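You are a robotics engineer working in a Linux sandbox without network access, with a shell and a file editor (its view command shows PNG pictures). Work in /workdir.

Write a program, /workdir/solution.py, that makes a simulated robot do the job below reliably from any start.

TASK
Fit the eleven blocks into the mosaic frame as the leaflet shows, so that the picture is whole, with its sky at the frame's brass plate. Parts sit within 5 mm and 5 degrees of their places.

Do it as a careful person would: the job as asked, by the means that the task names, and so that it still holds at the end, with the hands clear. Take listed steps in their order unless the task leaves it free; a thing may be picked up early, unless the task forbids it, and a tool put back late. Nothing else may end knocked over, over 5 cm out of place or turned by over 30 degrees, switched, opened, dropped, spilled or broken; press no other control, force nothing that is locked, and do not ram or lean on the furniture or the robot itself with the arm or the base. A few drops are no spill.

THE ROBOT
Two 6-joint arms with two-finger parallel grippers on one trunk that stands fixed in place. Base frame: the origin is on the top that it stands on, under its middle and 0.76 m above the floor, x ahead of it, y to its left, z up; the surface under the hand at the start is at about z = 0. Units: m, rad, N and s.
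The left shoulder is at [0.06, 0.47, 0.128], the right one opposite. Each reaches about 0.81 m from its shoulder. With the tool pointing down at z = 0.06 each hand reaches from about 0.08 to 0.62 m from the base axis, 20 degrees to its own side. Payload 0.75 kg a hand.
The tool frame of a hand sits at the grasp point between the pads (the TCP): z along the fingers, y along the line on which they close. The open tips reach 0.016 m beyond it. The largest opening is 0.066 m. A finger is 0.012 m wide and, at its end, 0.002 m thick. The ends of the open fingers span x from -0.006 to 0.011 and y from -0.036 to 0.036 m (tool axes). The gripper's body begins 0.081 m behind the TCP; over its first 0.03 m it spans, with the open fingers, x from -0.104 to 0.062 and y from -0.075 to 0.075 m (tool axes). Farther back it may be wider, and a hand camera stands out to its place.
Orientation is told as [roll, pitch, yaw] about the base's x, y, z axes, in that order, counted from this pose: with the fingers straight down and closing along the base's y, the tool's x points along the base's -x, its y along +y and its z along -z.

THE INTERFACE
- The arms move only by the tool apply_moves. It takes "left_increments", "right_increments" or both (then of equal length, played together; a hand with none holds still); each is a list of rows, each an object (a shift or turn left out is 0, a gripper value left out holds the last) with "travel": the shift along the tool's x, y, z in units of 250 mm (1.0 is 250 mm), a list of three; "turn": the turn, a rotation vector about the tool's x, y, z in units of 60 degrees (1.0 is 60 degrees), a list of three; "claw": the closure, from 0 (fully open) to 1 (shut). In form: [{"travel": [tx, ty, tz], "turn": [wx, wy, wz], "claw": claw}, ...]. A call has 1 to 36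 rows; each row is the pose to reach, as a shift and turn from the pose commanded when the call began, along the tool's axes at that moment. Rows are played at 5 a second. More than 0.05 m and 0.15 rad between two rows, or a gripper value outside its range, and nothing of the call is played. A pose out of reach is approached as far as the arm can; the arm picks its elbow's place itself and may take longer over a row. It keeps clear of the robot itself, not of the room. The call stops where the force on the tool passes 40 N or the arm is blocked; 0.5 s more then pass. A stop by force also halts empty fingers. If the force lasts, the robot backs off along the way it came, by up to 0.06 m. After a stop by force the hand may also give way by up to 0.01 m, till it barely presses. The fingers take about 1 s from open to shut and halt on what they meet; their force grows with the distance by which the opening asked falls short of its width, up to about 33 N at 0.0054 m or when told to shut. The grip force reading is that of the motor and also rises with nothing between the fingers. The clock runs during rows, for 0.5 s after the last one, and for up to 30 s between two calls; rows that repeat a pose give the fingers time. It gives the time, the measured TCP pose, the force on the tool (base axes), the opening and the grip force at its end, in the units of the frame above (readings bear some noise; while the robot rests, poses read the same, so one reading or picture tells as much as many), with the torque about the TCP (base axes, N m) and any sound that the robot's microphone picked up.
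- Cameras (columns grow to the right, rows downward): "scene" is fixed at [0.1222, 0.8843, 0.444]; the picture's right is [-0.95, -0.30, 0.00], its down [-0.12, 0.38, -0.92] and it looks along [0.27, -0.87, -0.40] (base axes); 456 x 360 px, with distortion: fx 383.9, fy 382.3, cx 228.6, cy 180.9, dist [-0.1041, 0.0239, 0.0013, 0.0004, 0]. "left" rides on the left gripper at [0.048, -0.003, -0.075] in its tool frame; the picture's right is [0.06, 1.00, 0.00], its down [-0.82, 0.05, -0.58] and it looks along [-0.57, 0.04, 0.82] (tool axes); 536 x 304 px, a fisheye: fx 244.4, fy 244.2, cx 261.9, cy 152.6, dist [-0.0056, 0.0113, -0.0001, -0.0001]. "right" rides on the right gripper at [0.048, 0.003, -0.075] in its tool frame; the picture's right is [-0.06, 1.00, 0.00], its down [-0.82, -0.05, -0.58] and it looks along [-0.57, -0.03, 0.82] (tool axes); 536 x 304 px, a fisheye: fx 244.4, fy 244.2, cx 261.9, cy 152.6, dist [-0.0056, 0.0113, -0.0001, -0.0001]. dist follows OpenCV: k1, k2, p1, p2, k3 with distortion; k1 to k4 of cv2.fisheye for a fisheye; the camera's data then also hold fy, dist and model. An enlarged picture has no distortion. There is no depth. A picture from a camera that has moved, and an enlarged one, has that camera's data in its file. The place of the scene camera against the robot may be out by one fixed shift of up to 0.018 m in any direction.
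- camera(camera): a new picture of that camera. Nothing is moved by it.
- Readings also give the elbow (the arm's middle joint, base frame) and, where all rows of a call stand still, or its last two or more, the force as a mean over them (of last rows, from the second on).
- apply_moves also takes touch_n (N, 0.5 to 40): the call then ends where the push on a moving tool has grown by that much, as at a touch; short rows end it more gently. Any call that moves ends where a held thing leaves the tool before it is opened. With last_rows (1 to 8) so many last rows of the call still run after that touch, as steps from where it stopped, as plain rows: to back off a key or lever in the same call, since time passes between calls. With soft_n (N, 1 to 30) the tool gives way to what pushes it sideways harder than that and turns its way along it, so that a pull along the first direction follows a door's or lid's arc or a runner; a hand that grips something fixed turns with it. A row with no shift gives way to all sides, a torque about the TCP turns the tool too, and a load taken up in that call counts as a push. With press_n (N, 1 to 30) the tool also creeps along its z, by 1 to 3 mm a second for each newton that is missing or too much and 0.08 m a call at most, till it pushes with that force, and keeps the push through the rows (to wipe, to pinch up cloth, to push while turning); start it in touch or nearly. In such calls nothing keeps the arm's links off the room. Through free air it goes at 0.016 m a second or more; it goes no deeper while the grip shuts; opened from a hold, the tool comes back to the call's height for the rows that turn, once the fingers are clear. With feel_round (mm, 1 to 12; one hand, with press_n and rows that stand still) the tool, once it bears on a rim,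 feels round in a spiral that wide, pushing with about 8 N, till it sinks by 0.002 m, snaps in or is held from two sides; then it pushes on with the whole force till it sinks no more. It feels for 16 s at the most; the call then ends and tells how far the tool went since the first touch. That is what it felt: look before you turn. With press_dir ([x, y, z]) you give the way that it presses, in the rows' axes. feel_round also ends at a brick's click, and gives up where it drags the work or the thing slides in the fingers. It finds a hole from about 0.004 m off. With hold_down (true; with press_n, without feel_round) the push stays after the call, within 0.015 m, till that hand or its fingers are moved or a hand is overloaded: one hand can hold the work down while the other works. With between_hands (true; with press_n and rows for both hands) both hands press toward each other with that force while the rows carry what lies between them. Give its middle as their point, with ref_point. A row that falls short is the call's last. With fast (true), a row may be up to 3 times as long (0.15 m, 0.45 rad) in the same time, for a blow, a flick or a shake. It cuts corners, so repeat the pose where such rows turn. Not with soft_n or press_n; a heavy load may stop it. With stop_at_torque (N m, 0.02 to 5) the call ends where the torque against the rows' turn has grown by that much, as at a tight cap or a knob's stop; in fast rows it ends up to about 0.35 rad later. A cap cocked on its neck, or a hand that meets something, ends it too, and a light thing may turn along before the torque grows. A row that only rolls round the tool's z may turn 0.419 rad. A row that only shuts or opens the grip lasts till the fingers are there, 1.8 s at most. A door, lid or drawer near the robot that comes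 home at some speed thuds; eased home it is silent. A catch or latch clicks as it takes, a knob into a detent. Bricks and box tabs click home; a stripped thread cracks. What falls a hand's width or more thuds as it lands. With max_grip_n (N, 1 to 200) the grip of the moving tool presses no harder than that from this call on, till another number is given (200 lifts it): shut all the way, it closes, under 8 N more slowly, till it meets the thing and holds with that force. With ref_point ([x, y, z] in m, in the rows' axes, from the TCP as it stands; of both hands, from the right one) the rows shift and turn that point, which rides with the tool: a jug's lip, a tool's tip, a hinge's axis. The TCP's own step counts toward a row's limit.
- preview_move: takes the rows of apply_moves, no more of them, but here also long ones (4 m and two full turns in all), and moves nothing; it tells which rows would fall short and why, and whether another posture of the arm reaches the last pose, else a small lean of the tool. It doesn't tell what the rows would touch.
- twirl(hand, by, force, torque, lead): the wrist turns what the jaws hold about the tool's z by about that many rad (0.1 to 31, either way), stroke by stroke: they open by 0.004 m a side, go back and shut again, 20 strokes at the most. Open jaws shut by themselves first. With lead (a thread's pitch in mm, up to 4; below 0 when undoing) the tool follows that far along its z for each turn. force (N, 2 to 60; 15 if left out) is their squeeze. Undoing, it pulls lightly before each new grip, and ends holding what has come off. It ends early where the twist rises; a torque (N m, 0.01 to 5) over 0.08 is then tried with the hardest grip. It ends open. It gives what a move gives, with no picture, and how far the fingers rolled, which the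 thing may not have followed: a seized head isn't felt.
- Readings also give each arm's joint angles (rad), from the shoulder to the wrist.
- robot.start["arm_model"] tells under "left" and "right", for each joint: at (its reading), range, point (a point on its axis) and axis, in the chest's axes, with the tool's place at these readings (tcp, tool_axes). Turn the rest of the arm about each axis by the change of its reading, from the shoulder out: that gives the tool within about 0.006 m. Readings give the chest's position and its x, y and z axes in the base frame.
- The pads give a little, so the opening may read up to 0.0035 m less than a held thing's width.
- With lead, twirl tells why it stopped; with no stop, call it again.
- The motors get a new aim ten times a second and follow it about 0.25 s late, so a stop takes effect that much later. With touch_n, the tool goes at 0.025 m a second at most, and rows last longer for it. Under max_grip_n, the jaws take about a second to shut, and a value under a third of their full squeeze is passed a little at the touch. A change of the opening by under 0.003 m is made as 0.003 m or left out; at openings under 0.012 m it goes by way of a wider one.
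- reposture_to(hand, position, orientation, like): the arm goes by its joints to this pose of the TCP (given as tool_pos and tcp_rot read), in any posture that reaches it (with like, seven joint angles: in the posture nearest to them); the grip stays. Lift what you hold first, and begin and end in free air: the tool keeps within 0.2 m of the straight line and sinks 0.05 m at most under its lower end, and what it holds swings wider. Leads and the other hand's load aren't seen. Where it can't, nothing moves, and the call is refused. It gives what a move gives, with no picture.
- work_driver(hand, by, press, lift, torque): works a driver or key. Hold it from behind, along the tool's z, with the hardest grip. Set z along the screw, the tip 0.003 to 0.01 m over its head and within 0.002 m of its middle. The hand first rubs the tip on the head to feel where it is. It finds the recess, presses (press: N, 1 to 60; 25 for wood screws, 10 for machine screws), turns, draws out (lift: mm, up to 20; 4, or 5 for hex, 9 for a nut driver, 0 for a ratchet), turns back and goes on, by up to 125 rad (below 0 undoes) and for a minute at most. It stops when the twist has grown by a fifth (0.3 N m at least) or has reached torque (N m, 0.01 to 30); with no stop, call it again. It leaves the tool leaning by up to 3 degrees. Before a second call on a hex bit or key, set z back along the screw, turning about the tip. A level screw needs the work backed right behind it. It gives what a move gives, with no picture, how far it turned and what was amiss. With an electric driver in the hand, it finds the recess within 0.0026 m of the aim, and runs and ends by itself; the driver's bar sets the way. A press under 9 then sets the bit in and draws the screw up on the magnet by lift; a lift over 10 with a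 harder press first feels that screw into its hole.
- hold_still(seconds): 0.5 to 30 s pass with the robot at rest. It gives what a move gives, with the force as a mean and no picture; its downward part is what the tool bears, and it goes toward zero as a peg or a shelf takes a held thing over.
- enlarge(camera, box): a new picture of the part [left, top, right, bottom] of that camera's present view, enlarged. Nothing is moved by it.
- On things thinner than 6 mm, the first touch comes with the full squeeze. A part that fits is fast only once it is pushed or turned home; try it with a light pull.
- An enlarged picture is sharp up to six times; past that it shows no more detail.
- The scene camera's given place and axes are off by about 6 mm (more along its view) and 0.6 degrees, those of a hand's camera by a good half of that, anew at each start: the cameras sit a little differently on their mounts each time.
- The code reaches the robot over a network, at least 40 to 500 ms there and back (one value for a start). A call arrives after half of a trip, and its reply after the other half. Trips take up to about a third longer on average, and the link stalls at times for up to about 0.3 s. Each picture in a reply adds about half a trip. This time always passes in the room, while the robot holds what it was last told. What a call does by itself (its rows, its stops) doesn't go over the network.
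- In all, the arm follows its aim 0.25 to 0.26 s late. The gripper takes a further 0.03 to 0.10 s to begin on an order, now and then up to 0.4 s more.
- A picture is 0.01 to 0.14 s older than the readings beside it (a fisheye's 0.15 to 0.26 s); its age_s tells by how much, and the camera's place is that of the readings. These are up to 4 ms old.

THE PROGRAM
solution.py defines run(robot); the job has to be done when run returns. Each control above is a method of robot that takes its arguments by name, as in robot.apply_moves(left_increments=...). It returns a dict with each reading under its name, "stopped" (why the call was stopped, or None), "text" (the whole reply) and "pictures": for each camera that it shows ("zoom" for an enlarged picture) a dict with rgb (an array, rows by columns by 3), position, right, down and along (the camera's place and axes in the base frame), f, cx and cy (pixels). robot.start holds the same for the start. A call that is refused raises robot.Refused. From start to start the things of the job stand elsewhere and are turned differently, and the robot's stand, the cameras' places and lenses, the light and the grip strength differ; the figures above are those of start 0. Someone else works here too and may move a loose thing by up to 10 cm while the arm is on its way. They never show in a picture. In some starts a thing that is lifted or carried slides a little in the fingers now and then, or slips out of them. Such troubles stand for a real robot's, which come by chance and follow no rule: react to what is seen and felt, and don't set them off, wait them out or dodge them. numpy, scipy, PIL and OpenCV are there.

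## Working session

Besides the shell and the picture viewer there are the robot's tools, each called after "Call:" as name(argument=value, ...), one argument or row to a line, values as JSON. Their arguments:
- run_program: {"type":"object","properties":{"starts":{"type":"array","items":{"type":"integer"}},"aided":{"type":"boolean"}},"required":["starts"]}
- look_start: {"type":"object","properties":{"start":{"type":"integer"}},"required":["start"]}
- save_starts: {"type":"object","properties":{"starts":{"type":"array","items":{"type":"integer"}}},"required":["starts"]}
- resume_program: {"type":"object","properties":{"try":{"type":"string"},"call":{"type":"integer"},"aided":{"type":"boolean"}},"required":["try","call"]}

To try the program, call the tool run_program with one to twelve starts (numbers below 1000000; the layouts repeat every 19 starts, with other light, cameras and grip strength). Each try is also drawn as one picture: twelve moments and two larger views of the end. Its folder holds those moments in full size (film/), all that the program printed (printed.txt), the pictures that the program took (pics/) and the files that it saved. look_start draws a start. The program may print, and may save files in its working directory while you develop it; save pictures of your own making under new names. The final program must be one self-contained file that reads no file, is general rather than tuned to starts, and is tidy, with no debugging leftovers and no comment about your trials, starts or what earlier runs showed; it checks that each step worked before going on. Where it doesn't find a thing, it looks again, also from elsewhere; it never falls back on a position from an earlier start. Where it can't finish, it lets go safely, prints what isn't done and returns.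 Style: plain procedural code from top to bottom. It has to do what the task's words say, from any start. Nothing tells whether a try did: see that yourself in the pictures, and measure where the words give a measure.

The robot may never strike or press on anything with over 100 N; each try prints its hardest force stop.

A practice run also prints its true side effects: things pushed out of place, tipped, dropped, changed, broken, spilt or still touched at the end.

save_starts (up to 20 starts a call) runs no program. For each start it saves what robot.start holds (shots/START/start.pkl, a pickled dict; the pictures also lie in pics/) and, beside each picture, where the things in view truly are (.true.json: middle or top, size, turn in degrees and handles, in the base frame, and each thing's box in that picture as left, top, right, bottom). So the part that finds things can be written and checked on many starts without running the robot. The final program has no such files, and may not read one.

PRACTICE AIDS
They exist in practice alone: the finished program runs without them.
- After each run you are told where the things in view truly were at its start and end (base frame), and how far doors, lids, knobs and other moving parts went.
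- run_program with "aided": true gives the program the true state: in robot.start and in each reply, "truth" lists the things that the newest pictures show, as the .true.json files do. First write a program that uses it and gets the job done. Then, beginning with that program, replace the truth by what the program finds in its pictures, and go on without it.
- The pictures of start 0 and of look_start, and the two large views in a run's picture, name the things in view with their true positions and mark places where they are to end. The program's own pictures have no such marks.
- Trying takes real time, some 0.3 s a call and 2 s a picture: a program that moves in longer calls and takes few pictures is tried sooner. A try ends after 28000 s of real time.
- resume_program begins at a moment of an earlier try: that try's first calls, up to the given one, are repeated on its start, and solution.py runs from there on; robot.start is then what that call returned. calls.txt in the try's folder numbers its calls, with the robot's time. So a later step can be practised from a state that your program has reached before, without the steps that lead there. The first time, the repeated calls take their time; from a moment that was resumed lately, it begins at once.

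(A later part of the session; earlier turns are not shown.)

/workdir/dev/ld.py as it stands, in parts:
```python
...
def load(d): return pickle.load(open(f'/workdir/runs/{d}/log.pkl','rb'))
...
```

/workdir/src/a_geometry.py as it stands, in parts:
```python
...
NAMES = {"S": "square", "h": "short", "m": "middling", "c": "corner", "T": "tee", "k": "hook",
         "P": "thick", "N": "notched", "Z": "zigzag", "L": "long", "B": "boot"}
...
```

```bash
cd /workdir; python3 - <<'E'
import json,glob
f=sorted(glob.glob('shots/1/pics/*.true.json'))
for t in json.load(open(f[2]))['things']: print(t)
E
cd dev; cat > t61.py <<'E'
from lib import *
for d in sorted(glob.glob('../runs/%s_*'%sys.argv[1])):
    d=os.path.basename(d);F0=None;last=None;out=[];seat=0
    for e in load(d):
        if e['tag']=='view' and 'mosaic frame' in e['truth']:
            F=np.array(e['truth']['mosaic frame']['centre'][:2])*1000
            if last is not None and np.abs(F-last).max()>.5: out.append('%d:%s%s(%.0f,%.0f)'%(e['call'],[k for k in NAMES if k not in e['seated']][:1][0] if len(e['seated'])<11 else '-','*' if e['held'] else '',*(F-last)))
            last=F
    print(d,*out)
E
python3 t61.py 049
```

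```text
{'name': 'square mosaic block', 'centre': [0.279, -0.428, 0.015], 'size': [0.055, 0.055, 0.02], 'yaw': 165.0, 'tilt': 9, 'foot_top_z': [0.0, 0.03], 'box': [260, 168, 282, 176]}
{'name': 'short mosaic block', 'centre': [0.365, -0.362, 0.019], 'size': [0.027, 0.055, 0.02], 'yaw': -102.0, 'tilt': 0, 'foot_top_z': [0.009, 0.029], 'box': [231, 169, 250, 178]}
{'name': 'middling mosaic block', 'centre': [0.479, -0.317, 0.015], 'size': [0.027, 0.083, 0.02], 'yaw': 0.0, 'tilt': 33, 'foot_top_z': [-0.001, 0.031], 'box': [192, 169, 211, 180]}
{'name': 'corner mosaic block', 'centre': [0.267, -0.269, 0.019], 'size': [0.055, 0.055, 0.02], 'yaw': -126.0, 'tilt': 0, 'foot_top_z': [0.009, 0.029], 'box': [253, 177, 280, 189]}
{'name': 'hook mosaic block', 'centre': [0.292, -0.185, 0.019], 'size': [0.055, 0.083, 0.02], 'yaw': -89.0, 'tilt': 0, 'foot_top_z': [0.009, 0.029], 'box': [235, 183, 268, 194]}
{'name': 'tee mosaic block', 'centre': [0.419, 0.17, 0.019], 'size': [0.055, 0.083, 0.02], 'yaw': 95.0, 'tilt': 0, 'foot_top_z': [0.009, 0.029], 'box': [133, 220, 177, 242]}
{'name': 'notched mosaic block', 'centre': [0.275, 0.28, 0.019], 'size': [0.055, 0.083, 0.02], 'yaw': -67.0, 'tilt': 0, 'foot_top_z': [0.009, 0.029], 'box': [178, 248, 232, 277]}
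{'name': 'thick mosaic block', 'centre': [0.431, -0.208, 0.019], 'size': [0.055, 0.083, 0.02], 'yaw': 72.0, 'tilt': 0, 'foot_top_z': [0.009, 0.029], 'box': [188, 178, 223, 190]}
{'name': 'long mosaic block', 'centre': [0.269, 0.395, 0.019], 'size': [0.111, 0.027, 0.02], 'yaw': 45.0, 'tilt': 0, 'foot_top_z': [0.009, 0.029], 'box': [141, 277, 222, 319]}
{'name': 'zigzag mosaic block', 'centre': [0.275, 0.176, 0.019], 'size': [0.055, 0.083, 0.02], 'yaw': -65.0, 'tilt': 0, 'foot_top_z': [0.009, 0.029], 'box': [199, 228, 243, 250]}
{'name': 'boot mosaic block', 'centre': [0.408, 0.273, 0.019], 'size': [0.055, 0.083, 0.02], 'yaw': 90.0, 'tilt': 0, 'foot_top_z': [0.009, 0.029], 'box': [104, 239, 155, 266]}
{'name': 'drying box door', 'centre': [0.501, -0.226, 0.127], 'handles': [[0.46, -0.336, 0.127]], 'moves': 'turns', 'axis': [0.0, 0.0, -1.0], 'pivot': [0.496, -0.082, 0.016], 'now': -0.0, 'shut_open': [0.0, 110.0], 'box': [161, 103, 211, 195]}
{'name': 'mosaic leaflet', 'centre': [0.555, 0.18, 0.143], 'size': [0.42, 0.145, 0.287], 'yaw': -90.0, 'tilt': 0, 'foot_top_z': [0.0, 0.287], 'box': [-7, 91, 165, 286]}
{'name': 'drying box knob', 'centre': [0.494, -0.404, 0.08], 'handles': [[0.49, -0.404, 0.08]], 'moves': 'turns', 'axis': [1.0, 0.0, 0.0], 'pivot': [0.51, -0.404, 0.08], 'now': -35.0, 'shut_open': [-35.0, 35.0], 'box': [200, 146, 208, 155]}
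{'name': 'mosaic frame', 'centre': [0.35, 0.0, 0.021], 'size': [0.225, 0.197, 0.024], 'yaw': -90.0, 'tilt': 0, 'foot_top_z': [0.009, 0.034], 'box': [151, 189, 261, 231]}
{'name': 'mosaic work board', 'centre': [0.35, 0.0, 0.008], 'size': [0.8, 0.24, 0.016], 'yaw': -90.0, 'tilt': 0, 'foot_top_z': [0.0, 0.016], 'box': [84, 172, 285, 314]}
049_start400 124:S(1,1) 158:h(0,-1) 191:m(0,1) 291:k(0,-1)
049_start419 107:S(1,0) 145:h(1,2)
049_start437 89:S(1,1) 121:h(1,1)
049_start438 106:S(2,2) 138:h(1,1) 173:m(1,2) 371:N(0,1)
049_start440 131:S(1,1) 224:m(1,1) 436:N(0,1) 519:L*(0,-1) 582:B(0,1)
049_start442 104:S(2,2) 219:m(1,1)
049_start444 123:S(1,1) 365:P(0,-1) 419:N(0,2)
049_start445 68:S(1,0) 103:h(0,1) 137:m(2,3) 243:k(0,-1) 478:B(0,1)
049_start450 101:S(1,1) 163:h(1,1) 241:c(0,1) 285:T(0,1) 354:P(0,-1) 559:B(0,1)
049_start451 126:S(1,1)
049_start452 92:S(1,2) 234:m(1,0)
049_start455 72:S(1,1) 133:m(1,1)
```

Call:
run_program(
  starts=[444,451,445,460,461,462,464,465,466,467,468,472],
  aided=true,
)

```text
start 444: the program ran to its end; ended at 928 s after 550 calls; force stops 0; side effects: none; picture: runs/050_start444/film.png
truly, at the start (base frame, m): square mosaic block middle [0.266, -0.366, 0.019], turned -178.0 degrees; short mosaic block middle [0.398, -0.416, 0.015], turned 60.0 degrees; middling mosaic block middle [0.467, -0.276, 0.019], turned 178.0 degrees; corner mosaic block middle [0.247, -0.271, 0.019], turned -157.0 degrees; hook mosaic block middle [0.292, -0.185, 0.019], turned -89.0 degrees; tee mosaic block middle [0.425, 0.177, 0.019], turned -170.0 degrees; notched mosaic block middle [0.292, 0.273, 0.019], turned -88.0 degrees; thick mosaic block middle [0.408, -0.185, 0.019], turned 91.0 degrees; long mosaic block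 middle [0.324, 0.418, 0.017], turned 83.0 degrees; zigzag mosaic block middle [0.292, 0.185, 0.019], turned -92.0 degrees; boot mosaic block middle [0.417, 0.353, 0.019], turned 72.0 degrees; drying box door middle [0.501, -0.226, 0.127], turned to 0.0 degrees (shut 0.0, open 110.0); mosaic frame middle [0.35, 0.0, 0.021], turned -90.0 degrees; mosaic leaflet middle [0.555, 0.18, 0.143], turned -90.0 degrees; mosaic work board middle [0.35, 0.0, 0.008], turned -90.0 degrees; paint cup middle [0.42, 0.45, 0.03], turned -90.0 degrees
truly, at the end (base frame, m): square mosaic block middle [0.408, 0.072, 0.031], turned -90.0 degrees; short mosaic block middle [0.408, 0.03, 0.031], turned -90.0 degrees; middling mosaic block middle [0.394, 0.002, 0.031], turned -90.0 degrees; corner mosaic block middle [0.408, -0.04, 0.031], turned -90.0 degrees; hook mosaic block middle [0.394, -0.07, 0.031], turned -90.0 degrees; tee mosaic block middle [0.338, 0.071, 0.031], turned -90.0 degrees; notched mosaic block middle [0.338, 0.044, 0.031], turned -90.0 degrees; thick mosaic block middle [0.338, -0.039, 0.031], turned -90.0 degrees; long mosaic block middle [0.283, 0.044, 0.031], turned -90.0 degrees; zigzag mosaic block middle [0.31, -0.012, 0.031], turned -90.0 degrees; boot mosaic block middle [0.31, -0.067, 0.031], turned -91.0 degrees; paint cup middle [0.42, 0.45, 0.03], turned -90.0 degrees; drying box plug middle [0.42, -0.598, 0.16], turned 180.0 degrees; drying box knob middle [0.494, -0.404, 0.08], turned to -35.0 degrees (shut -35.0, open 35.0); drying box door middle [0.501, -0.226, 0.127], turned to -0.0 degrees (shut 0.0, open 110.0); glue bowl middle [0.42, 0.565, 0.021], turned -90.0 degrees
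truly, parts that move: drying box door turns from 0 (shut) to 110 (open) degrees: 0 at the start, 0 to 0 on the way, -0 at the end; drying box knob turns from -35 (shut) to 35 (open) degrees: -35 at the start, -35 to -35 on the way, -35 at the end
256 SETBACK the tee block lies differently than was thought
469 SETBACK the long block lies differently than was thought
The picture is whole.
550 END kBcPZmhNLTS worst 2.3 mm 1.1 deg

start 451: the program ran to its end; ended at 839 s after 553 calls; force stops 0; side effects: none; picture: runs/050_start451/film.png
truly, at the start (base frame, m): square mosaic block middle [0.22, -0.425, 0.017], turned 45.0 degrees; short mosaic block middle [0.319, -0.427, 0.019], turned 46.0 degrees; middling mosaic block middle [0.472, -0.379, 0.019], turned -161.0 degrees; corner mosaic block middle [0.273, -0.33, 0.019], turned 33.0 degrees; hook mosaic block middle [0.292, -0.235, 0.019], turned -89.0 degrees; tee mosaic block middle [0.395, 0.129, 0.019], turned 61.0 degrees; notched mosaic block middle [0.305, 0.25, 0.019], turned -171.0 degrees; thick mosaic block middle [0.436, -0.238, 0.019], turned 103.0 degrees; long mosaic block middle [0.314, 0.345, 0.019], turned 166.0 degrees; zigzag mosaic block middle [0.283, 0.136, 0.019], turned -2.0 degrees; boot mosaic block middle [0.408, 0.223, 0.019], turned 90.0 degrees; drying box door middle [0.501, -0.276, 0.127], turned to -0.0 degrees (shut 0.0, open 110.0); mosaic frame middle [0.35, -0.05, 0.021], turned -90.0 degrees; mosaic leaflet middle [0.555, 0.13, 0.143], turned -90.0 degrees; mosaic work board middle [0.35, -0.05, 0.008], turned -90.0 degrees; drying box knob middle [0.494, -0.454, 0.08], turned to -35.0 degrees (shut -35.0, open 35.0)
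truly, at the end (base frame, m): square mosaic block middle [0.409, 0.024, 0.031], turned -90.0 degrees; short mosaic block middle [0.409, -0.017, 0.031], turned -90.0 degrees; middling mosaic block middle [0.395, -0.045, 0.031], turned -90.0 degrees; corner mosaic block middle [0.409, -0.089, 0.031], turned -90.0 degrees; hook mosaic block middle [0.395, -0.117, 0.031], turned -90.0 degrees; tee mosaic block middle [0.339, 0.024, 0.031], turned -90.0 degrees; notched mosaic block middle [0.34, -0.003, 0.031], turned -90.0 degrees; thick mosaic block middle [0.34, -0.086, 0.031], turned -90.0 degrees; long mosaic block middle [0.283, -0.004, 0.031], turned -90.0 degrees; zigzag mosaic block middle [0.312, -0.059, 0.031], turned -90.0 degrees; boot mosaic block middle [0.312, -0.114, 0.031], turned -90.0 degrees; paint cup middle [0.42, 0.4, 0.03], turned -90.0 degrees; drying box knob middle [0.494, -0.454, 0.08], turned to -35.0 degrees (shut -35.0, open 35.0); drying box door middle [0.501, -0.276, 0.127], turned to -0.0 degrees (shut 0.0, open 110.0); glue bowl middle [0.42, 0.515, 0.021], turned -90.0 degrees; drying box plug middle [0.42, -0.648, 0.16], turned 180.0 degrees
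truly, parts that move: drying box door turns from 0 (shut) to 110 (open) degrees: -0 at the start, -0 to -0 on the way, -0 at the end; drying box knob turns from -35 (shut) to 35 (open) degrees: -35 at the start, -35 to -35 on the way, -35 at the end
55 SETBACK the right arm was stopped: stopped in row 4 (right hand): the held thing left the tool; the commanded pose is now the measured one
56 SETBACK the right arm was stopped: stopped in row 3 (right hand): the held thing left the tool; the commanded pose is now the measured one
192 SETBACK the corner block is not where it was
The picture is whole.
553 END kBcPZmhNLTS worst 2.0 mm 1.0 deg

start 445: the program ran to its end; ended at 658 s after 446 calls; force stops 0; side effects: none; picture: runs/050_start445/film.png
truly, at the start (base frame, m): square mosaic block middle [0.239, -0.463, 0.017], turned 147.0 degrees; short mosaic block middle [0.387, -0.437, 0.019], turned 156.0 degrees; middling mosaic block middle [0.358, -0.32, 0.019], turned 92.0 degrees; corner mosaic block middle [0.197, -0.318, 0.019], turned 139.0 degrees; hook mosaic block middle [0.242, -0.235, 0.019], turned -89.0 degrees; tee mosaic block middle [0.358, 0.135, 0.019], turned 89.0 degrees; notched mosaic block middle [0.223, 0.234, 0.019], turned 16.0 degrees; thick mosaic block middle [0.358, -0.235, 0.019], turned 91.0 degrees; long mosaic block middle [0.269, 0.375, 0.016], turned 84.0 degrees; zigzag mosaic block middle [0.242, 0.135, 0.019], turned -92.0 degrees; boot mosaic block middle [0.363, 0.271, 0.019], turned 124.0 degrees; drying box door middle [0.451, -0.276, 0.127], turned to 0.0 degrees (shut 0.0, open 110.0); mosaic leaflet middle [0.505, 0.13, 0.143], turned -90.0 degrees; mosaic frame middle [0.3, -0.05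, 0.021], turned -90.0 degrees; mosaic work board middle [0.3, -0.05, 0.008], turned -90.0 degrees; drying box knob middle [0.444, -0.454, 0.08], turned to -35.0 degrees (shut -35.0, open 35.0)
truly, at the end (base frame, m): square mosaic block middle [0.359, 0.024, 0.031], turned -90.0 degrees; short mosaic block middle [0.359, -0.017, 0.031], turned -90.0 degrees; middling mosaic block middle [0.345, -0.045, 0.031], turned -90.0 degrees; corner mosaic block middle [0.358, -0.089, 0.031], turned -90.0 degrees; hook mosaic block middle [0.344, -0.118, 0.031], turned -90.0 degrees; tee mosaic block middle [0.29, 0.024, 0.031], turned -90.0 degrees; notched mosaic block middle [0.289, -0.004, 0.031], turned -90.0 degrees; thick mosaic block middle [0.289, -0.087, 0.031], turned -90.0 degrees; long mosaic block middle [0.234, -0.004, 0.031], turned -90.0 degrees; zigzag mosaic block middle [0.261, -0.059, 0.031], turned -90.0 degrees; boot mosaic block middle [0.261, -0.114, 0.031], turned -90.0 degrees; paint cup middle [0.37, 0.4, 0.03], turned -90.0 degrees; drying box knob middle [0.444, -0.454, 0.08], turned to -35.0 degrees (shut -35.0, open 35.0); drying box door middle [0.451, -0.276, 0.127], turned to 0.0 degrees (shut 0.0, open 110.0); glue bowl middle [0.37, 0.515, 0.021], turned -90.0 degrees; bead jar lid middle [0.52, 0.41, 0.087], turned -90.0 degrees
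truly, parts that move: drying box door turns from 0 (shut) to 110 (open) degrees: 0 at the start, 0 to 0 on the way, 0 at the end; drying box knob turns from -35 (shut) to 35 (open) degrees: -35 at the start, -35 to -35 on the way, -35 at the end
The picture is whole.
446 END kBcPZmhLNTS worst 2.6 mm 0.8 deg

start 460: the program ran to its end; ended at 759 s after 580 calls; force stops 0; side effects: none; picture: runs/050_start460/film.png
truly, at the start (base frame, m): square mosaic block middle [0.29, -0.355, 0.019], turned -178.0 degrees; short mosaic block middle [0.41, -0.353, 0.019], turned 30.0 degrees; middling mosaic block middle [0.374, -0.265, 0.019], turned -72.0 degrees; corner mosaic block middle [0.158, -0.337, 0.01], turned -121.0 degrees; hook mosaic block middle [0.25, -0.201, 0.019], turned 118.0 degrees; tee mosaic block middle [0.408, 0.185, 0.019], turned 89.0 degrees; notched mosaic block middle [0.292, 0.273, 0.019], turned -88.0 degrees; thick mosaic block middle [0.408, -0.185, 0.019], turned 91.0 degrees; long mosaic block middle [0.269, 0.375, 0.019], turned -178.0 degrees; zigzag mosaic block middle [0.273, 0.187, 0.019], turned -100.0 degrees; boot mosaic block middle [0.408, 0.273, 0.019], turned 90.0 degrees; drying box door middle [0.501, -0.226, 0.127], turned to 0.0 degrees (shut 0.0, open 110.0); mosaic frame middle [0.35, 0.0, 0.021], turned -90.0 degrees; mosaic work board middle [0.35, 0.0, 0.008], turned -90.0 degrees; mosaic leaflet middle [0.555, 0.18, 0.143], turned -90.0 degrees; drying box knob middle [0.494, -0.404, 0.08], turned to -35.0 degrees (shut -35.0, open 35.0)
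truly, at the end (base frame, m): square mosaic block middle [0.408, 0.071, 0.031], turned -90.0 degrees; short mosaic block middle [0.407, 0.03, 0.031], turned -90.0 degrees; middling mosaic block middle [0.393, 0.001, 0.031], turned -90.0 degrees; corner mosaic block middle [0.407, -0.041, 0.031], turned -90.0 degrees; hook mosaic block middle [0.393, -0.07, 0.031], turned -90.0 degrees; tee mosaic block middle [0.338, 0.071, 0.031], turned -90.0 degrees; notched mosaic block middle [0.338, 0.043, 0.031], turned -90.0 degrees; thick mosaic block middle [0.338, -0.04, 0.031], turned -90.0 degrees; long mosaic block middle [0.283, 0.044, 0.031], turned -90.0 degrees; zigzag mosaic block middle [0.31, -0.012, 0.031], turned -90.0 degrees; boot mosaic block middle [0.309, -0.067, 0.031], turned -90.0 degrees; paint cup middle [0.42, 0.45, 0.03], turned -90.0 degrees; drying box knob middle [0.494, -0.404, 0.08], turned to -35.0 degrees (shut -35.0, open 35.0); drying box plug middle [0.42, -0.598, 0.16], turned 180.0 degrees; drying box door middle [0.501, -0.226, 0.127], turned to 0.0 degrees (shut 0.0, open 110.0); glue bowl middle [0.42, 0.565, 0.021], turned -90.0 degrees
truly, parts that move: drying box door turns from 0 (shut) to 110 (open) degrees: 0 at the start, 0 to 0 on the way, 0 at the end; drying box knob turns from -35 (shut) to 35 (open) degrees: -35 at the start, -35 to -35 on the way, -35 at the end
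479 SETBACK the left arm was stopped: stopped in row 7 (left hand): the held thing left the tool; the commanded pose is now the measured one
The picture is whole.
580 END kBcPZmhNLTS worst 2.3 mm 0.9 deg

start 461: the program ran to its end; ended at 957 s after 649 calls; force stops 0; side effects: none; picture: runs/050_start461/film.png
truly, at the start (base frame, m): square mosaic block middle [0.218, -0.477, 0.01], turned -150.0 degrees; short mosaic block middle [0.426, -0.41, 0.017], turned 15.0 degrees; middling mosaic block middle [0.408, -0.27, 0.019], turned 92.0 degrees; corner mosaic block middle [0.127, -0.247, 0.01], turned 148.0 degrees; hook mosaic block middle [0.292, -0.185, 0.019], turned -89.0 degrees; tee mosaic block middle [0.408, 0.185, 0.019], turned 89.0 degrees; notched mosaic block middle [0.292, 0.273, 0.019], turned -88.0 degrees; thick mosaic block middle [0.408, -0.185, 0.019], turned 91.0 degrees; long mosaic block middle [0.294, 0.381, 0.019], turned -59.0 degrees; zigzag mosaic block middle [0.292, 0.185, 0.019], turned -92.0 degrees; boot mosaic block middle [0.408, 0.273, 0.019], turned 90.0 degrees; drying box door middle [0.501, -0.226, 0.127], turned to 0.0 degrees (shut 0.0, open 110.0); mosaic frame middle [0.35, 0.0, 0.021], turned -90.0 degrees; mosaic work board middle [0.35, 0.0, 0.008], turned -90.0 degrees; mosaic leaflet middle [0.555, 0.18, 0.143], turned -90.0 degrees; drying box knob middle [0.494, -0.404, 0.08], turned to -35.0 degrees (shut -35.0, open 35.0)
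truly, at the end (base frame, m): square mosaic block middle [0.41, 0.075, 0.031], turned -90.0 degrees; short mosaic block middle [0.41, 0.033, 0.031], turned -90.0 degrees; middling mosaic block middle [0.396, 0.004, 0.031], turned -90.0 degrees; corner mosaic block middle [0.41, -0.039, 0.031], turned -90.0 degrees; hook mosaic block middle [0.396, -0.067, 0.031], turned -90.0 degrees; tee mosaic block middle [0.34, 0.074, 0.031], turned -90.0 degrees; notched mosaic block middle [0.34, 0.047, 0.031], turned -90.0 degrees; thick mosaic block middle [0.34, -0.037, 0.031], turned -90.0 degrees; long mosaic block middle [0.284, 0.046, 0.031], turned -90.0 degrees; zigzag mosaic block middle [0.312, -0.009, 0.031], turned -90.0 degrees; boot mosaic block middle [0.312, -0.065, 0.031], turned -90.0 degrees; paint cup middle [0.42, 0.45, 0.03], turned -90.0 degrees; drying box plug middle [0.42, -0.598, 0.16], turned 180.0 degrees; drying box knob middle [0.494, -0.404, 0.08], turned to -35.0 degrees (shut -35.0, open 35.0); drying box door middle [0.501, -0.226, 0.127], turned to 0.0 degrees (shut 0.0, open 110.0); glue bowl middle [0.42, 0.565, 0.021], turned -90.0 degrees
truly, parts that move: drying box door turns from 0 (shut) to 110 (open) degrees: 0 at the start, 0 to 0 on the way, 0 at the end; drying box knob turns from -35 (shut) to 35 (open) degrees: -35 at the start, -35 to -35 on the way, -35 at the end
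174 SETBACK the middling block lies differently than was thought
289 SETBACK the right arm was stopped: stopped in row 6 (right hand): the held thing left the tool; the commanded pose is now the measured one
304 SETBACK the right arm was stopped: stopped in row 5 (right hand): the held thing left the tool; the commanded pose is now the measured one
522 SETBACK the left arm was stopped: stopped in row 5 (left hand): the held thing left the tool; the commanded pose is now the measured one
576 SETBACK the fingers did not get down beside the long block
The picture is whole.
649 END kBcPZmhLNTS worst 1.9 mm 0.4 deg

start 462: the program ran to its end; ended at 705 s after 537 calls; force stops 0; side effects: none; picture: runs/050_start462/film.png
truly, at the start (base frame, m): square mosaic block middle [0.219, -0.487, 0.017], turned -172.0 degrees; short mosaic block middle [0.396, -0.512, 0.014], turned 91.0 degrees; middling mosaic block middle [0.401, -0.405, 0.019], turned 7.0 degrees; corner mosaic block middle [0.229, -0.379, 0.019], turned -8.0 degrees; hook mosaic block middle [0.281, -0.281, 0.019], turned 101.0 degrees; tee mosaic block middle [0.408, 0.085, 0.019], turned 89.0 degrees; notched mosaic block middle [0.292, 0.173, 0.019], turned -88.0 degrees; thick mosaic block middle [0.408, -0.285, 0.019], turned 91.0 degrees; long mosaic block middle [0.267, 0.319, 0.016], turned 135.0 degrees; zigzag mosaic block middle [0.292, 0.085, 0.019], turned -92.0 degrees; boot mosaic block middle [0.408, 0.173, 0.019], turned 90.0 degrees; mosaic leaflet middle [0.555, 0.08, 0.143], turned -90.0 degrees; mosaic frame middle [0.35, -0.1, 0.021], turned -90.0 degrees; mosaic work board middle [0.35, -0.1, 0.008], turned -90.0 degrees; drying box door middle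 [0.501, -0.326, 0.127], turned to 0.0 degrees (shut 0.0, open 110.0); press screw middle [0.72, 0.069, 0.203], turned to 0.0 degrees (shut 0.0, open 1620.0)
truly, at the end (base frame, m): square mosaic block middle [0.408, -0.029, 0.031], turned -90.0 degrees; short mosaic block middle [0.408, -0.071, 0.031], turned -90.0 degrees; middling mosaic block middle [0.393, -0.098, 0.031], turned -90.0 degrees; corner mosaic block middle [0.408, -0.141, 0.031], turned -90.0 degrees; hook mosaic block middle [0.393, -0.171, 0.031], turned -90.0 degrees; tee mosaic block middle [0.338, -0.03, 0.031], turned -90.0 degrees; notched mosaic block middle [0.338, -0.057, 0.031], turned -90.0 degrees; thick mosaic block middle [0.338, -0.14, 0.031], turned -90.0 degrees; long mosaic block middle [0.282, -0.057, 0.031], turned -90.0 degrees; zigzag mosaic block middle [0.31, -0.112, 0.031], turned -90.0 degrees; boot mosaic block middle [0.31, -0.168, 0.031], turned -90.0 degrees; drying box door middle [0.501, -0.326, 0.127], turned to 0.0 degrees (shut 0.0, open 110.0); paint cup middle [0.42, 0.35, 0.03], turned -90.0 degrees; glue bowl middle [0.42, 0.465, 0.021], turned -90.0 degrees; drying box knob middle [0.494, -0.504, 0.08], turned to -35.0 degrees (shut -35.0, open 35.0); bead jar lid middle [0.57, 0.36, 0.087], turned -90.0 degrees
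truly, parts that move: drying box door turns from 0 (shut) to 110 (open) degrees: 0 at the start, 0 to 0 on the way, 0 at the end; press screw turns from 0 (shut) to 1620 (open) degrees: 0 at the start, 0 to 0 on the way, 0 at the end; drying box knob turns from -35 (shut) to 35 (open) degrees: -35 at the start, -35 to -35 on the way, -35 at the end
147 SETBACK the right arm was stopped: stopped in row 5 (right hand): the held thing left the tool; the commanded pose is now the measured one
242 SETBACK the tee block caught on a neighbour
432 SETBACK the long block lies differently than was thought
The picture is whole.
537 END kBcPZmhLNTS worst 3.9 mm 0.6 deg

start 464: the program ran to its end; ended at 826 s after 615 calls; force stops 0; side effects: none; picture: runs/050_start464/film.png
truly, at the start (base frame, m): square mosaic block middle [0.239, -0.463, 0.017], turned 147.0 degrees; short mosaic block middle [0.387, -0.437, 0.019], turned 156.0 degrees; middling mosaic block middle [0.358, -0.32, 0.019], turned 92.0 degrees; corner mosaic block middle [0.197, -0.318, 0.019], turned 139.0 degrees; hook mosaic block middle [0.242, -0.235, 0.019], turned -89.0 degrees; tee mosaic block middle [0.358, 0.135, 0.019], turned 89.0 degrees; notched mosaic block middle [0.223, 0.234, 0.019], turned 16.0 degrees; thick mosaic block middle [0.358, -0.235, 0.019], turned 91.0 degrees; long mosaic block middle [0.269, 0.375, 0.016], turned 84.0 degrees; zigzag mosaic block middle [0.242, 0.135, 0.019], turned -92.0 degrees; boot mosaic block middle [0.363, 0.271, 0.019], turned 124.0 degrees; mosaic leaflet middle [0.505, 0.13, 0.143], turned -90.0 degrees; drying box door middle [0.451, -0.276, 0.127], turned to 0.0 degrees (shut 0.0, open 110.0); mosaic frame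 middle [0.3, -0.05, 0.021], turned -90.0 degrees; mosaic work board middle [0.3, -0.05, 0.008], turned -90.0 degrees; drying box knob middle [0.444, -0.454, 0.08], turned to -35.0 degrees (shut -35.0, open 35.0)
truly, at the end (base frame, m): square mosaic block middle [0.357, 0.02, 0.031], turned -90.0 degrees; short mosaic block middle [0.357, -0.025, 0.031], turned -89.0 degrees; middling mosaic block middle [0.343, -0.053, 0.031], turned -90.0 degrees; corner mosaic block middle [0.357, -0.094, 0.031], turned -90.0 degrees; hook mosaic block middle [0.343, -0.121, 0.031], turned -90.0 degrees; tee mosaic block middle [0.286, 0.017, 0.031], turned -88.0 degrees; notched mosaic block middle [0.362, 0.134, 0.019], turned -90.0 degrees; thick mosaic block middle [0.288, -0.094, 0.031], turned -90.0 degrees; long mosaic block middle [0.269, 0.376, 0.016], turned 84.0 degrees; zigzag mosaic block middle [0.242, 0.135, 0.019], turned -92.0 degrees; boot mosaic block middle [0.363, 0.271, 0.019], turned 124.0 degrees; paint cup middle [0.37, 0.4, 0.03], turned -90.0 degrees; drying box knob middle [0.444, -0.454, 0.08], turned to -35.0 degrees (shut -35.0, open 35.0); drying box door middle [0.451, -0.276, 0.127], turned to 0.0 degrees (shut 0.0, open 110.0); glue bowl middle [0.37, 0.515, 0.021], turned -90.0 degrees; bead jar lid middle [0.52, 0.41, 0.087], turned -90.0 degrees
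truly, parts that move: drying box door turns from 0 (shut) to 110 (open) degrees: 0 at the start, 0 to 0 on the way, 0 at the end; drying box knob turns from -35 (shut) to 35 (open) degrees: -35 at the start, -35 to -35 on the way, -35 at the end
116 SETBACK the right arm was stopped: stopped in row 5 (right hand): the held thing left the tool; the commanded pose is now the measured one
374 SETBACK the notched block caught on a neighbour
Not done: the picture was not seen whole. Blocks not in place: notched, zigzag, long, boot. Last trouble: the notched block caught on a neighbour.
615 END ShmcTkP worst 2.8 mm 1.3 deg

start 465: the program ran to its end; ended at 838 s after 524 calls; force stops 0; side effects: none; picture: runs/050_start465/film.png
truly, at the start (base frame, m): square mosaic block middle [0.288, -0.379, 0.019], turned 142.0 degrees; short mosaic block middle [0.375, -0.363, 0.019], turned 48.0 degrees; middling mosaic block middle [0.408, -0.27, 0.019], turned 92.0 degrees; corner mosaic block middle [0.188, -0.233, 0.01], turned -112.0 degrees; hook mosaic block middle [0.303, -0.202, 0.019], turned 128.0 degrees; tee mosaic block middle [0.408, 0.185, 0.019], turned 89.0 degrees; notched mosaic block middle [0.292, 0.273, 0.019], turned -88.0 degrees; thick mosaic block middle [0.432, -0.171, 0.019], turned 85.0 degrees; long mosaic block middle [0.266, 0.423, 0.016], turned -78.0 degrees; zigzag mosaic block middle [0.267, 0.182, 0.019], turned -10.0 degrees; boot mosaic block middle [0.392, 0.323, 0.019], turned -23.0 degrees; mosaic leaflet middle [0.555, 0.18, 0.143], turned -90.0 degrees; drying box door middle [0.501, -0.226, 0.127], turned to 0.0 degrees (shut 0.0, open 110.0); mosaic frame middle [0.35, 0.0, 0.021], turned -90.0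 degrees; mosaic work board middle [0.35, 0.0, 0.008], turned -90.0 degrees; paint cup middle [0.42, 0.45, 0.03], turned -90.0 degrees
truly, at the end (base frame, m): square mosaic block middle [0.407, 0.071, 0.031], turned -90.0 degrees; short mosaic block middle [0.407, 0.03, 0.031], turned -90.0 degrees; middling mosaic block middle [0.393, 0.001, 0.031], turned -91.0 degrees; corner mosaic block middle [0.407, -0.042, 0.031], turned -90.0 degrees; hook mosaic block middle [0.393, -0.07, 0.031], turned -90.0 degrees; tee mosaic block middle [0.338, 0.071, 0.031], turned -90.0 degrees; notched mosaic block middle [0.337, 0.044, 0.031], turned -91.0 degrees; thick mosaic block middle [0.337, -0.04, 0.031], turned -91.0 degrees; long mosaic block middle [0.281, 0.044, 0.031], turned -91.0 degrees; zigzag mosaic block middle [0.308, -0.012, 0.031], turned -91.0 degrees; boot mosaic block middle [0.309, -0.067, 0.031], turned -91.0 degrees; paint cup middle [0.42, 0.45, 0.03], turned -90.0 degrees; drying box knob middle [0.494, -0.404, 0.08], turned to -35.0 degrees (shut -35.0, open 35.0); drying box plug middle [0.42, -0.598, 0.16], turned 180.0 degrees; drying box door middle [0.501, -0.226, 0.127], turned to 0.0 degrees (shut 0.0, open 110.0); glue bowl middle [0.42, 0.565, 0.021], turned -90.0 degrees
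truly, parts that move: drying box door turns from 0 (shut) to 110 (open) degrees: 0 at the start, 0 to 0 on the way, 0 at the end; drying box knob turns from -35 (shut) to 35 (open) degrees: -35 at the start, -35 to -35 on the way, -35 at the end
261 SETBACK the right arm was stopped: stopped in row 5 (right hand): the held thing left the tool; the commanded pose is now the measured one
The picture is whole.
524 END kBcPZmhLNTS worst 1.9 mm 0.8 deg

start 466: the program ran to its end; ended at 711 s after 468 calls; force stops 0; side effects: none; picture: runs/050_start466/film.png
truly, at the start (base frame, m): square mosaic block middle [0.253, -0.46, 0.019], turned -60.0 degrees; short mosaic block middle [0.438, -0.42, 0.019], turned -152.0 degrees; middling mosaic block middle [0.451, -0.355, 0.019], turned -81.0 degrees; corner mosaic block middle [0.238, -0.376, 0.019], turned 167.0 degrees; hook mosaic block middle [0.32, -0.329, 0.019], turned -1.0 degrees; tee mosaic block middle [0.408, 0.085, 0.019], turned 89.0 degrees; notched mosaic block middle [0.292, 0.173, 0.019], turned -88.0 degrees; thick mosaic block middle [0.408, -0.285, 0.019], turned 91.0 degrees; long mosaic block middle [0.292, 0.258, 0.019], turned -15.0 degrees; zigzag mosaic block middle [0.296, 0.098, 0.019], turned -89.0 degrees; boot mosaic block middle [0.408, 0.173, 0.019], turned 90.0 degrees; drying box door middle [0.501, -0.326, 0.127], turned to 0.0 degrees (shut 0.0, open 110.0); mosaic leaflet middle [0.555, 0.08, 0.143], turned -90.0 degrees; mosaic frame middle [0.35, -0.1, 0.021], turned -90.0 degrees; mosaic work board middle [0.35, -0.1, 0.008], turned -90.0 degrees; paint cup middle [0.42, 0.35, 0.03], turned -90.0 degrees
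truly, at the end (base frame, m): square mosaic block middle [0.408, -0.03, 0.031], turned -90.0 degrees; short mosaic block middle [0.407, -0.071, 0.031], turned -90.0 degrees; middling mosaic block middle [0.393, -0.098, 0.031], turned -90.0 degrees; corner mosaic block middle [0.408, -0.141, 0.031], turned -90.0 degrees; hook mosaic block middle [0.393, -0.171, 0.031], turned -90.0 degrees; tee mosaic block middle [0.338, -0.03, 0.031], turned -90.0 degrees; notched mosaic block middle [0.338, -0.057, 0.031], turned -90.0 degrees; thick mosaic block middle [0.338, -0.14, 0.031], turned -90.0 degrees; long mosaic block middle [0.282, -0.057, 0.031], turned -90.0 degrees; zigzag mosaic block middle [0.31, -0.113, 0.031], turned -90.0 degrees; boot mosaic block middle [0.31, -0.168, 0.031], turned -90.0 degrees; drying box door middle [0.501, -0.326, 0.127], turned to 0.0 degrees (shut 0.0, open 110.0); paint cup middle [0.42, 0.35, 0.03], turned -90.0 degrees; glue bowl middle [0.42, 0.465, 0.021], turned -90.0 degrees; drying box knob middle [0.494, -0.504, 0.08], turned to -35.0 degrees (shut -35.0, open 35.0); bead jar lid middle [0.57, 0.36, 0.087], turned -90.0 degrees
truly, parts that move: drying box door turns from 0 (shut) to 110 (open) degrees: 0 at the start, 0 to 0 on the way, 0 at the end; drying box knob turns from -35 (shut) to 35 (open) degrees: -35 at the start, -35 to -35 on the way, -35 at the end
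64 SETBACK the short block lies differently than was thought
The picture is whole.
468 END kBcPZmhLNST worst 5.0 mm 0.4 deg

start 467: the program ran to its end; ended at 785 s after 545 calls; force stops 0; side effects: none; picture: runs/050_start467/film.png
truly, at the start (base frame, m): square mosaic block middle [0.233, -0.481, 0.015], turned -42.0 degrees; short mosaic block middle [0.345, -0.404, 0.019], turned 97.0 degrees; middling mosaic block middle [0.358, -0.32, 0.019], turned 92.0 degrees; corner mosaic block middle [0.24, -0.32, 0.019], turned -2.0 degrees; hook mosaic block middle [0.19, -0.233, 0.019], turned -178.0 degrees; tee mosaic block middle [0.358, 0.135, 0.019], turned 89.0 degrees; notched mosaic block middle [0.242, 0.223, 0.019], turned -88.0 degrees; thick mosaic block middle [0.358, -0.235, 0.019], turned 91.0 degrees; long mosaic block middle [0.32, 0.302, 0.019], turned 180.0 degrees; zigzag mosaic block middle [0.242, 0.135, 0.019], turned -92.0 degrees; boot mosaic block middle [0.358, 0.223, 0.019], turned 90.0 degrees; drying box door middle [0.451, -0.276, 0.127], turned to 0.0 degrees (shut 0.0, open 110.0); mosaic leaflet middle [0.505, 0.13, 0.143], turned -90.0 degrees; mosaic frame middle [0.3, -0.05, 0.021], turned -90.0 degrees; mosaic work board middle [0.3, -0.05, 0.008], turned -90.0 degrees; drying box knob middle [0.444, -0.454, 0.08], turned to -35.0 degrees (shut -35.0, open 35.0)
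truly, at the end (base frame, m): square mosaic block middle [0.358, 0.024, 0.031], turned -90.0 degrees; short mosaic block middle [0.358, -0.017, 0.031], turned -90.0 degrees; middling mosaic block middle [0.344, -0.046, 0.031], turned -91.0 degrees; corner mosaic block middle [0.358, -0.089, 0.031], turned -90.0 degrees; hook mosaic block middle [0.344, -0.117, 0.031], turned -90.0 degrees; tee mosaic block middle [0.289, 0.024, 0.031], turned -90.0 degrees; notched mosaic block middle [0.289, -0.003, 0.031], turned -90.0 degrees; thick mosaic block middle [0.289, -0.087, 0.031], turned -90.0 degrees; long mosaic block middle [0.233, -0.004, 0.031], turned -90.0 degrees; zigzag mosaic block middle [0.26, -0.06, 0.031], turned -90.0 degrees; boot mosaic block middle [0.26, -0.116, 0.031], turned -91.0 degrees; paint cup middle [0.37, 0.4, 0.03], turned -90.0 degrees; drying box knob middle [0.444, -0.454, 0.08], turned to -35.0 degrees (shut -35.0, open 35.0); drying box door middle [0.451, -0.276, 0.127], turned to 0.0 degrees (shut 0.0, open 110.0); glue bowl middle [0.37, 0.515, 0.021], turned -90.0 degrees; drying box plug middle [0.37, -0.648, 0.16], turned 180.0 degrees
truly, parts that move: drying box door turns from 0 (shut) to 110 (open) degrees: 0 at the start, 0 to 0 on the way, 0 at the end; drying box knob turns from -35 (shut) to 35 (open) degrees: -35 at the start, -35 to -35 on the way, -35 at the end
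59 SETBACK the square block is not where it was
166 SETBACK the corner block is not where it was
359 SETBACK the notched block caught on a neighbour
493 SETBACK the left arm was stopped: stopped in row 5 (left hand): the held thing left the tool; the commanded pose is now the measured one
The picture is whole.
545 END kBcPZmhLNTS worst 1.7 mm 1.1 deg

start 468: the program ran to its end; ended at 638 s after 477 calls; force stops 0; side effects: none; picture: runs/050_start468/film.png
truly, at the start (base frame, m): square mosaic block middle [0.264, -0.528, 0.015], turned -141.0 degrees; short mosaic block middle [0.39, -0.515, 0.014], turned 92.0 degrees; middling mosaic block middle [0.436, -0.358, 0.019], turned -61.0 degrees; corner mosaic block middle [0.29, -0.37, 0.019], turned -2.0 degrees; hook mosaic block middle [0.283, -0.278, 0.019], turned 159.0 degrees; tee mosaic block middle [0.425, 0.06, 0.019], turned -90.0 degrees; notched mosaic block middle [0.292, 0.173, 0.019], turned -88.0 degrees; thick mosaic block middle [0.408, -0.285, 0.019], turned 91.0 degrees; long mosaic block middle [0.269, 0.293, 0.019], turned -52.0 degrees; zigzag mosaic block middle [0.292, 0.085, 0.019], turned -92.0 degrees; boot mosaic block middle [0.408, 0.173, 0.019], turned 90.0 degrees; drying box door middle [0.501, -0.326, 0.127], turned to 0.0 degrees (shut 0.0, open 110.0); mosaic frame middle [0.35, -0.1, 0.021], turned -90.0 degrees; mosaic work board middle [0.35, -0.1, 0.008], turned -90.0 degrees; mosaic leaflet middle [0.555, 0.08, 0.143], turned -90.0 degrees; paint cup middle [0.42, 0.35, 0.03], turned -90.0 degrees
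truly, at the end (base frame, m): square mosaic block middle [0.408, -0.029, 0.031], turned -90.0 degrees; short mosaic block middle [0.408, -0.07, 0.031], turned -90.0 degrees; middling mosaic block middle [0.393, -0.099, 0.031], turned -91.0 degrees; corner mosaic block middle [0.407, -0.143, 0.031], turned -90.0 degrees; hook mosaic block middle [0.393, -0.17, 0.031], turned -90.0 degrees; tee mosaic block middle [0.338, -0.029, 0.031], turned -90.0 degrees; notched mosaic block middle [0.338, -0.057, 0.031], turned -90.0 degrees; thick mosaic block middle [0.338, -0.14, 0.031], turned -90.0 degrees; long mosaic block middle [0.283, -0.057, 0.031], turned -90.0 degrees; zigzag mosaic block middle [0.31, -0.112, 0.031], turned -90.0 degrees; boot mosaic block middle [0.31, -0.168, 0.031], turned -90.0 degrees; drying box door middle [0.501, -0.326, 0.127], turned to 0.0 degrees (shut 0.0, open 110.0); paint cup middle [0.42, 0.35, 0.03], turned -90.0 degrees; glue bowl middle [0.42, 0.465, 0.021], turned -90.0 degrees; drying box knob middle [0.494, -0.504, 0.08], turned to -35.0 degrees (shut -35.0, open 35.0); bead jar lid middle [0.57, 0.36, 0.087], turned -90.0 degrees
truly, parts that move: drying box door turns from 0 (shut) to 110 (open) degrees: 0 at the start, 0 to 0 on the way, 0 at the end; drying box knob turns from -35 (shut) to 35 (open) degrees: -35 at the start, -35 to -35 on the way, -35 at the end
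55 SETBACK the square block is not where it was
384 SETBACK the long block lies differently than was thought
The picture is whole.
477 END kBcPZmhLNST worst 2.5 mm 1.3 deg

start 472: the program ran to its end; ended at 1022 s after 539 calls; force stops 0; side effects: none; picture: runs/050_start472/film.png
truly, at the start (base frame, m): square mosaic block middle [0.25, -0.468, 0.01], turned -71.0 degrees; short mosaic block middle [0.353, -0.387, 0.019], turned 100.0 degrees; middling mosaic block middle [0.408, -0.27, 0.019], turned 92.0 degrees; corner mosaic block middle [0.17, -0.332, 0.01], turned -56.0 degrees; hook mosaic block middle [0.278, -0.207, 0.019], turned -64.0 degrees; tee mosaic block middle [0.408, 0.185, 0.019], turned 89.0 degrees; notched mosaic block middle [0.292, 0.273, 0.019], turned -88.0 degrees; thick mosaic block middle [0.408, -0.185, 0.019], turned 91.0 degrees; long mosaic block middle [0.266, 0.383, 0.019], turned 40.0 degrees; zigzag mosaic block middle [0.302, 0.166, 0.019], turned -84.0 degrees; boot mosaic block middle [0.427, 0.319, 0.019], turned 178.0 degrees; drying box door middle [0.501, -0.226, 0.127], turned to 0.0 degrees (shut 0.0, open 110.0); mosaic frame middle [0.35, 0.0, 0.021], turned -90.0 degrees; mosaic work board middle [0.35, 0.0, 0.008], turned -90.0 degrees; mosaic leaflet middle [0.555, 0.18, 0.143], turned -90.0 degrees; drying box knob middle [0.494, -0.404, 0.08], turned to -35.0 degrees (shut -35.0, open 35.0)
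truly, at the end (base frame, m): square mosaic block middle [0.408, 0.071, 0.031], turned -90.0 degrees; short mosaic block middle [0.408, 0.03, 0.031], turned -90.0 degrees; middling mosaic block middle [0.394, 0.001, 0.031], turned -90.0 degrees; corner mosaic block middle [0.408, -0.042, 0.031], turned -90.0 degrees; hook mosaic block middle [0.394, -0.07, 0.031], turned -90.0 degrees; tee mosaic block middle [0.338, 0.071, 0.031], turned -90.0 degrees; notched mosaic block middle [0.338, 0.043, 0.031], turned -90.0 degrees; thick mosaic block middle [0.339, -0.041, 0.031], turned -90.0 degrees; long mosaic block middle [0.283, 0.041, 0.031], turned -90.0 degrees; zigzag mosaic block middle [0.31, -0.014, 0.031], turned -90.0 degrees; boot mosaic block middle [0.31, -0.07, 0.031], turned -90.0 degrees; paint cup middle [0.42, 0.45, 0.03], turned -90.0 degrees; drying box plug middle [0.42, -0.598, 0.16], turned 180.0 degrees; drying box knob middle [0.494, -0.404, 0.08], turned to -35.0 degrees (shut -35.0, open 35.0); drying box door middle [0.501, -0.226, 0.127], turned to 0.0 degrees (shut 0.0, open 110.0); glue bowl middle [0.42, 0.565, 0.021], turned -90.0 degrees
truly, parts that move: drying box door turns from 0 (shut) to 110 (open) degrees: 0 at the start, 0 to 0 on the way, 0 at the end; drying box knob turns from -35 (shut) to 35 (open) degrees: -35 at the start, -35 to -35 on the way, -35 at the end
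530 SETBACK out of the left arm's reach
The picture is whole.
539 END kBcPZmhLNTS worst 1.9 mm 0.6 deg
```

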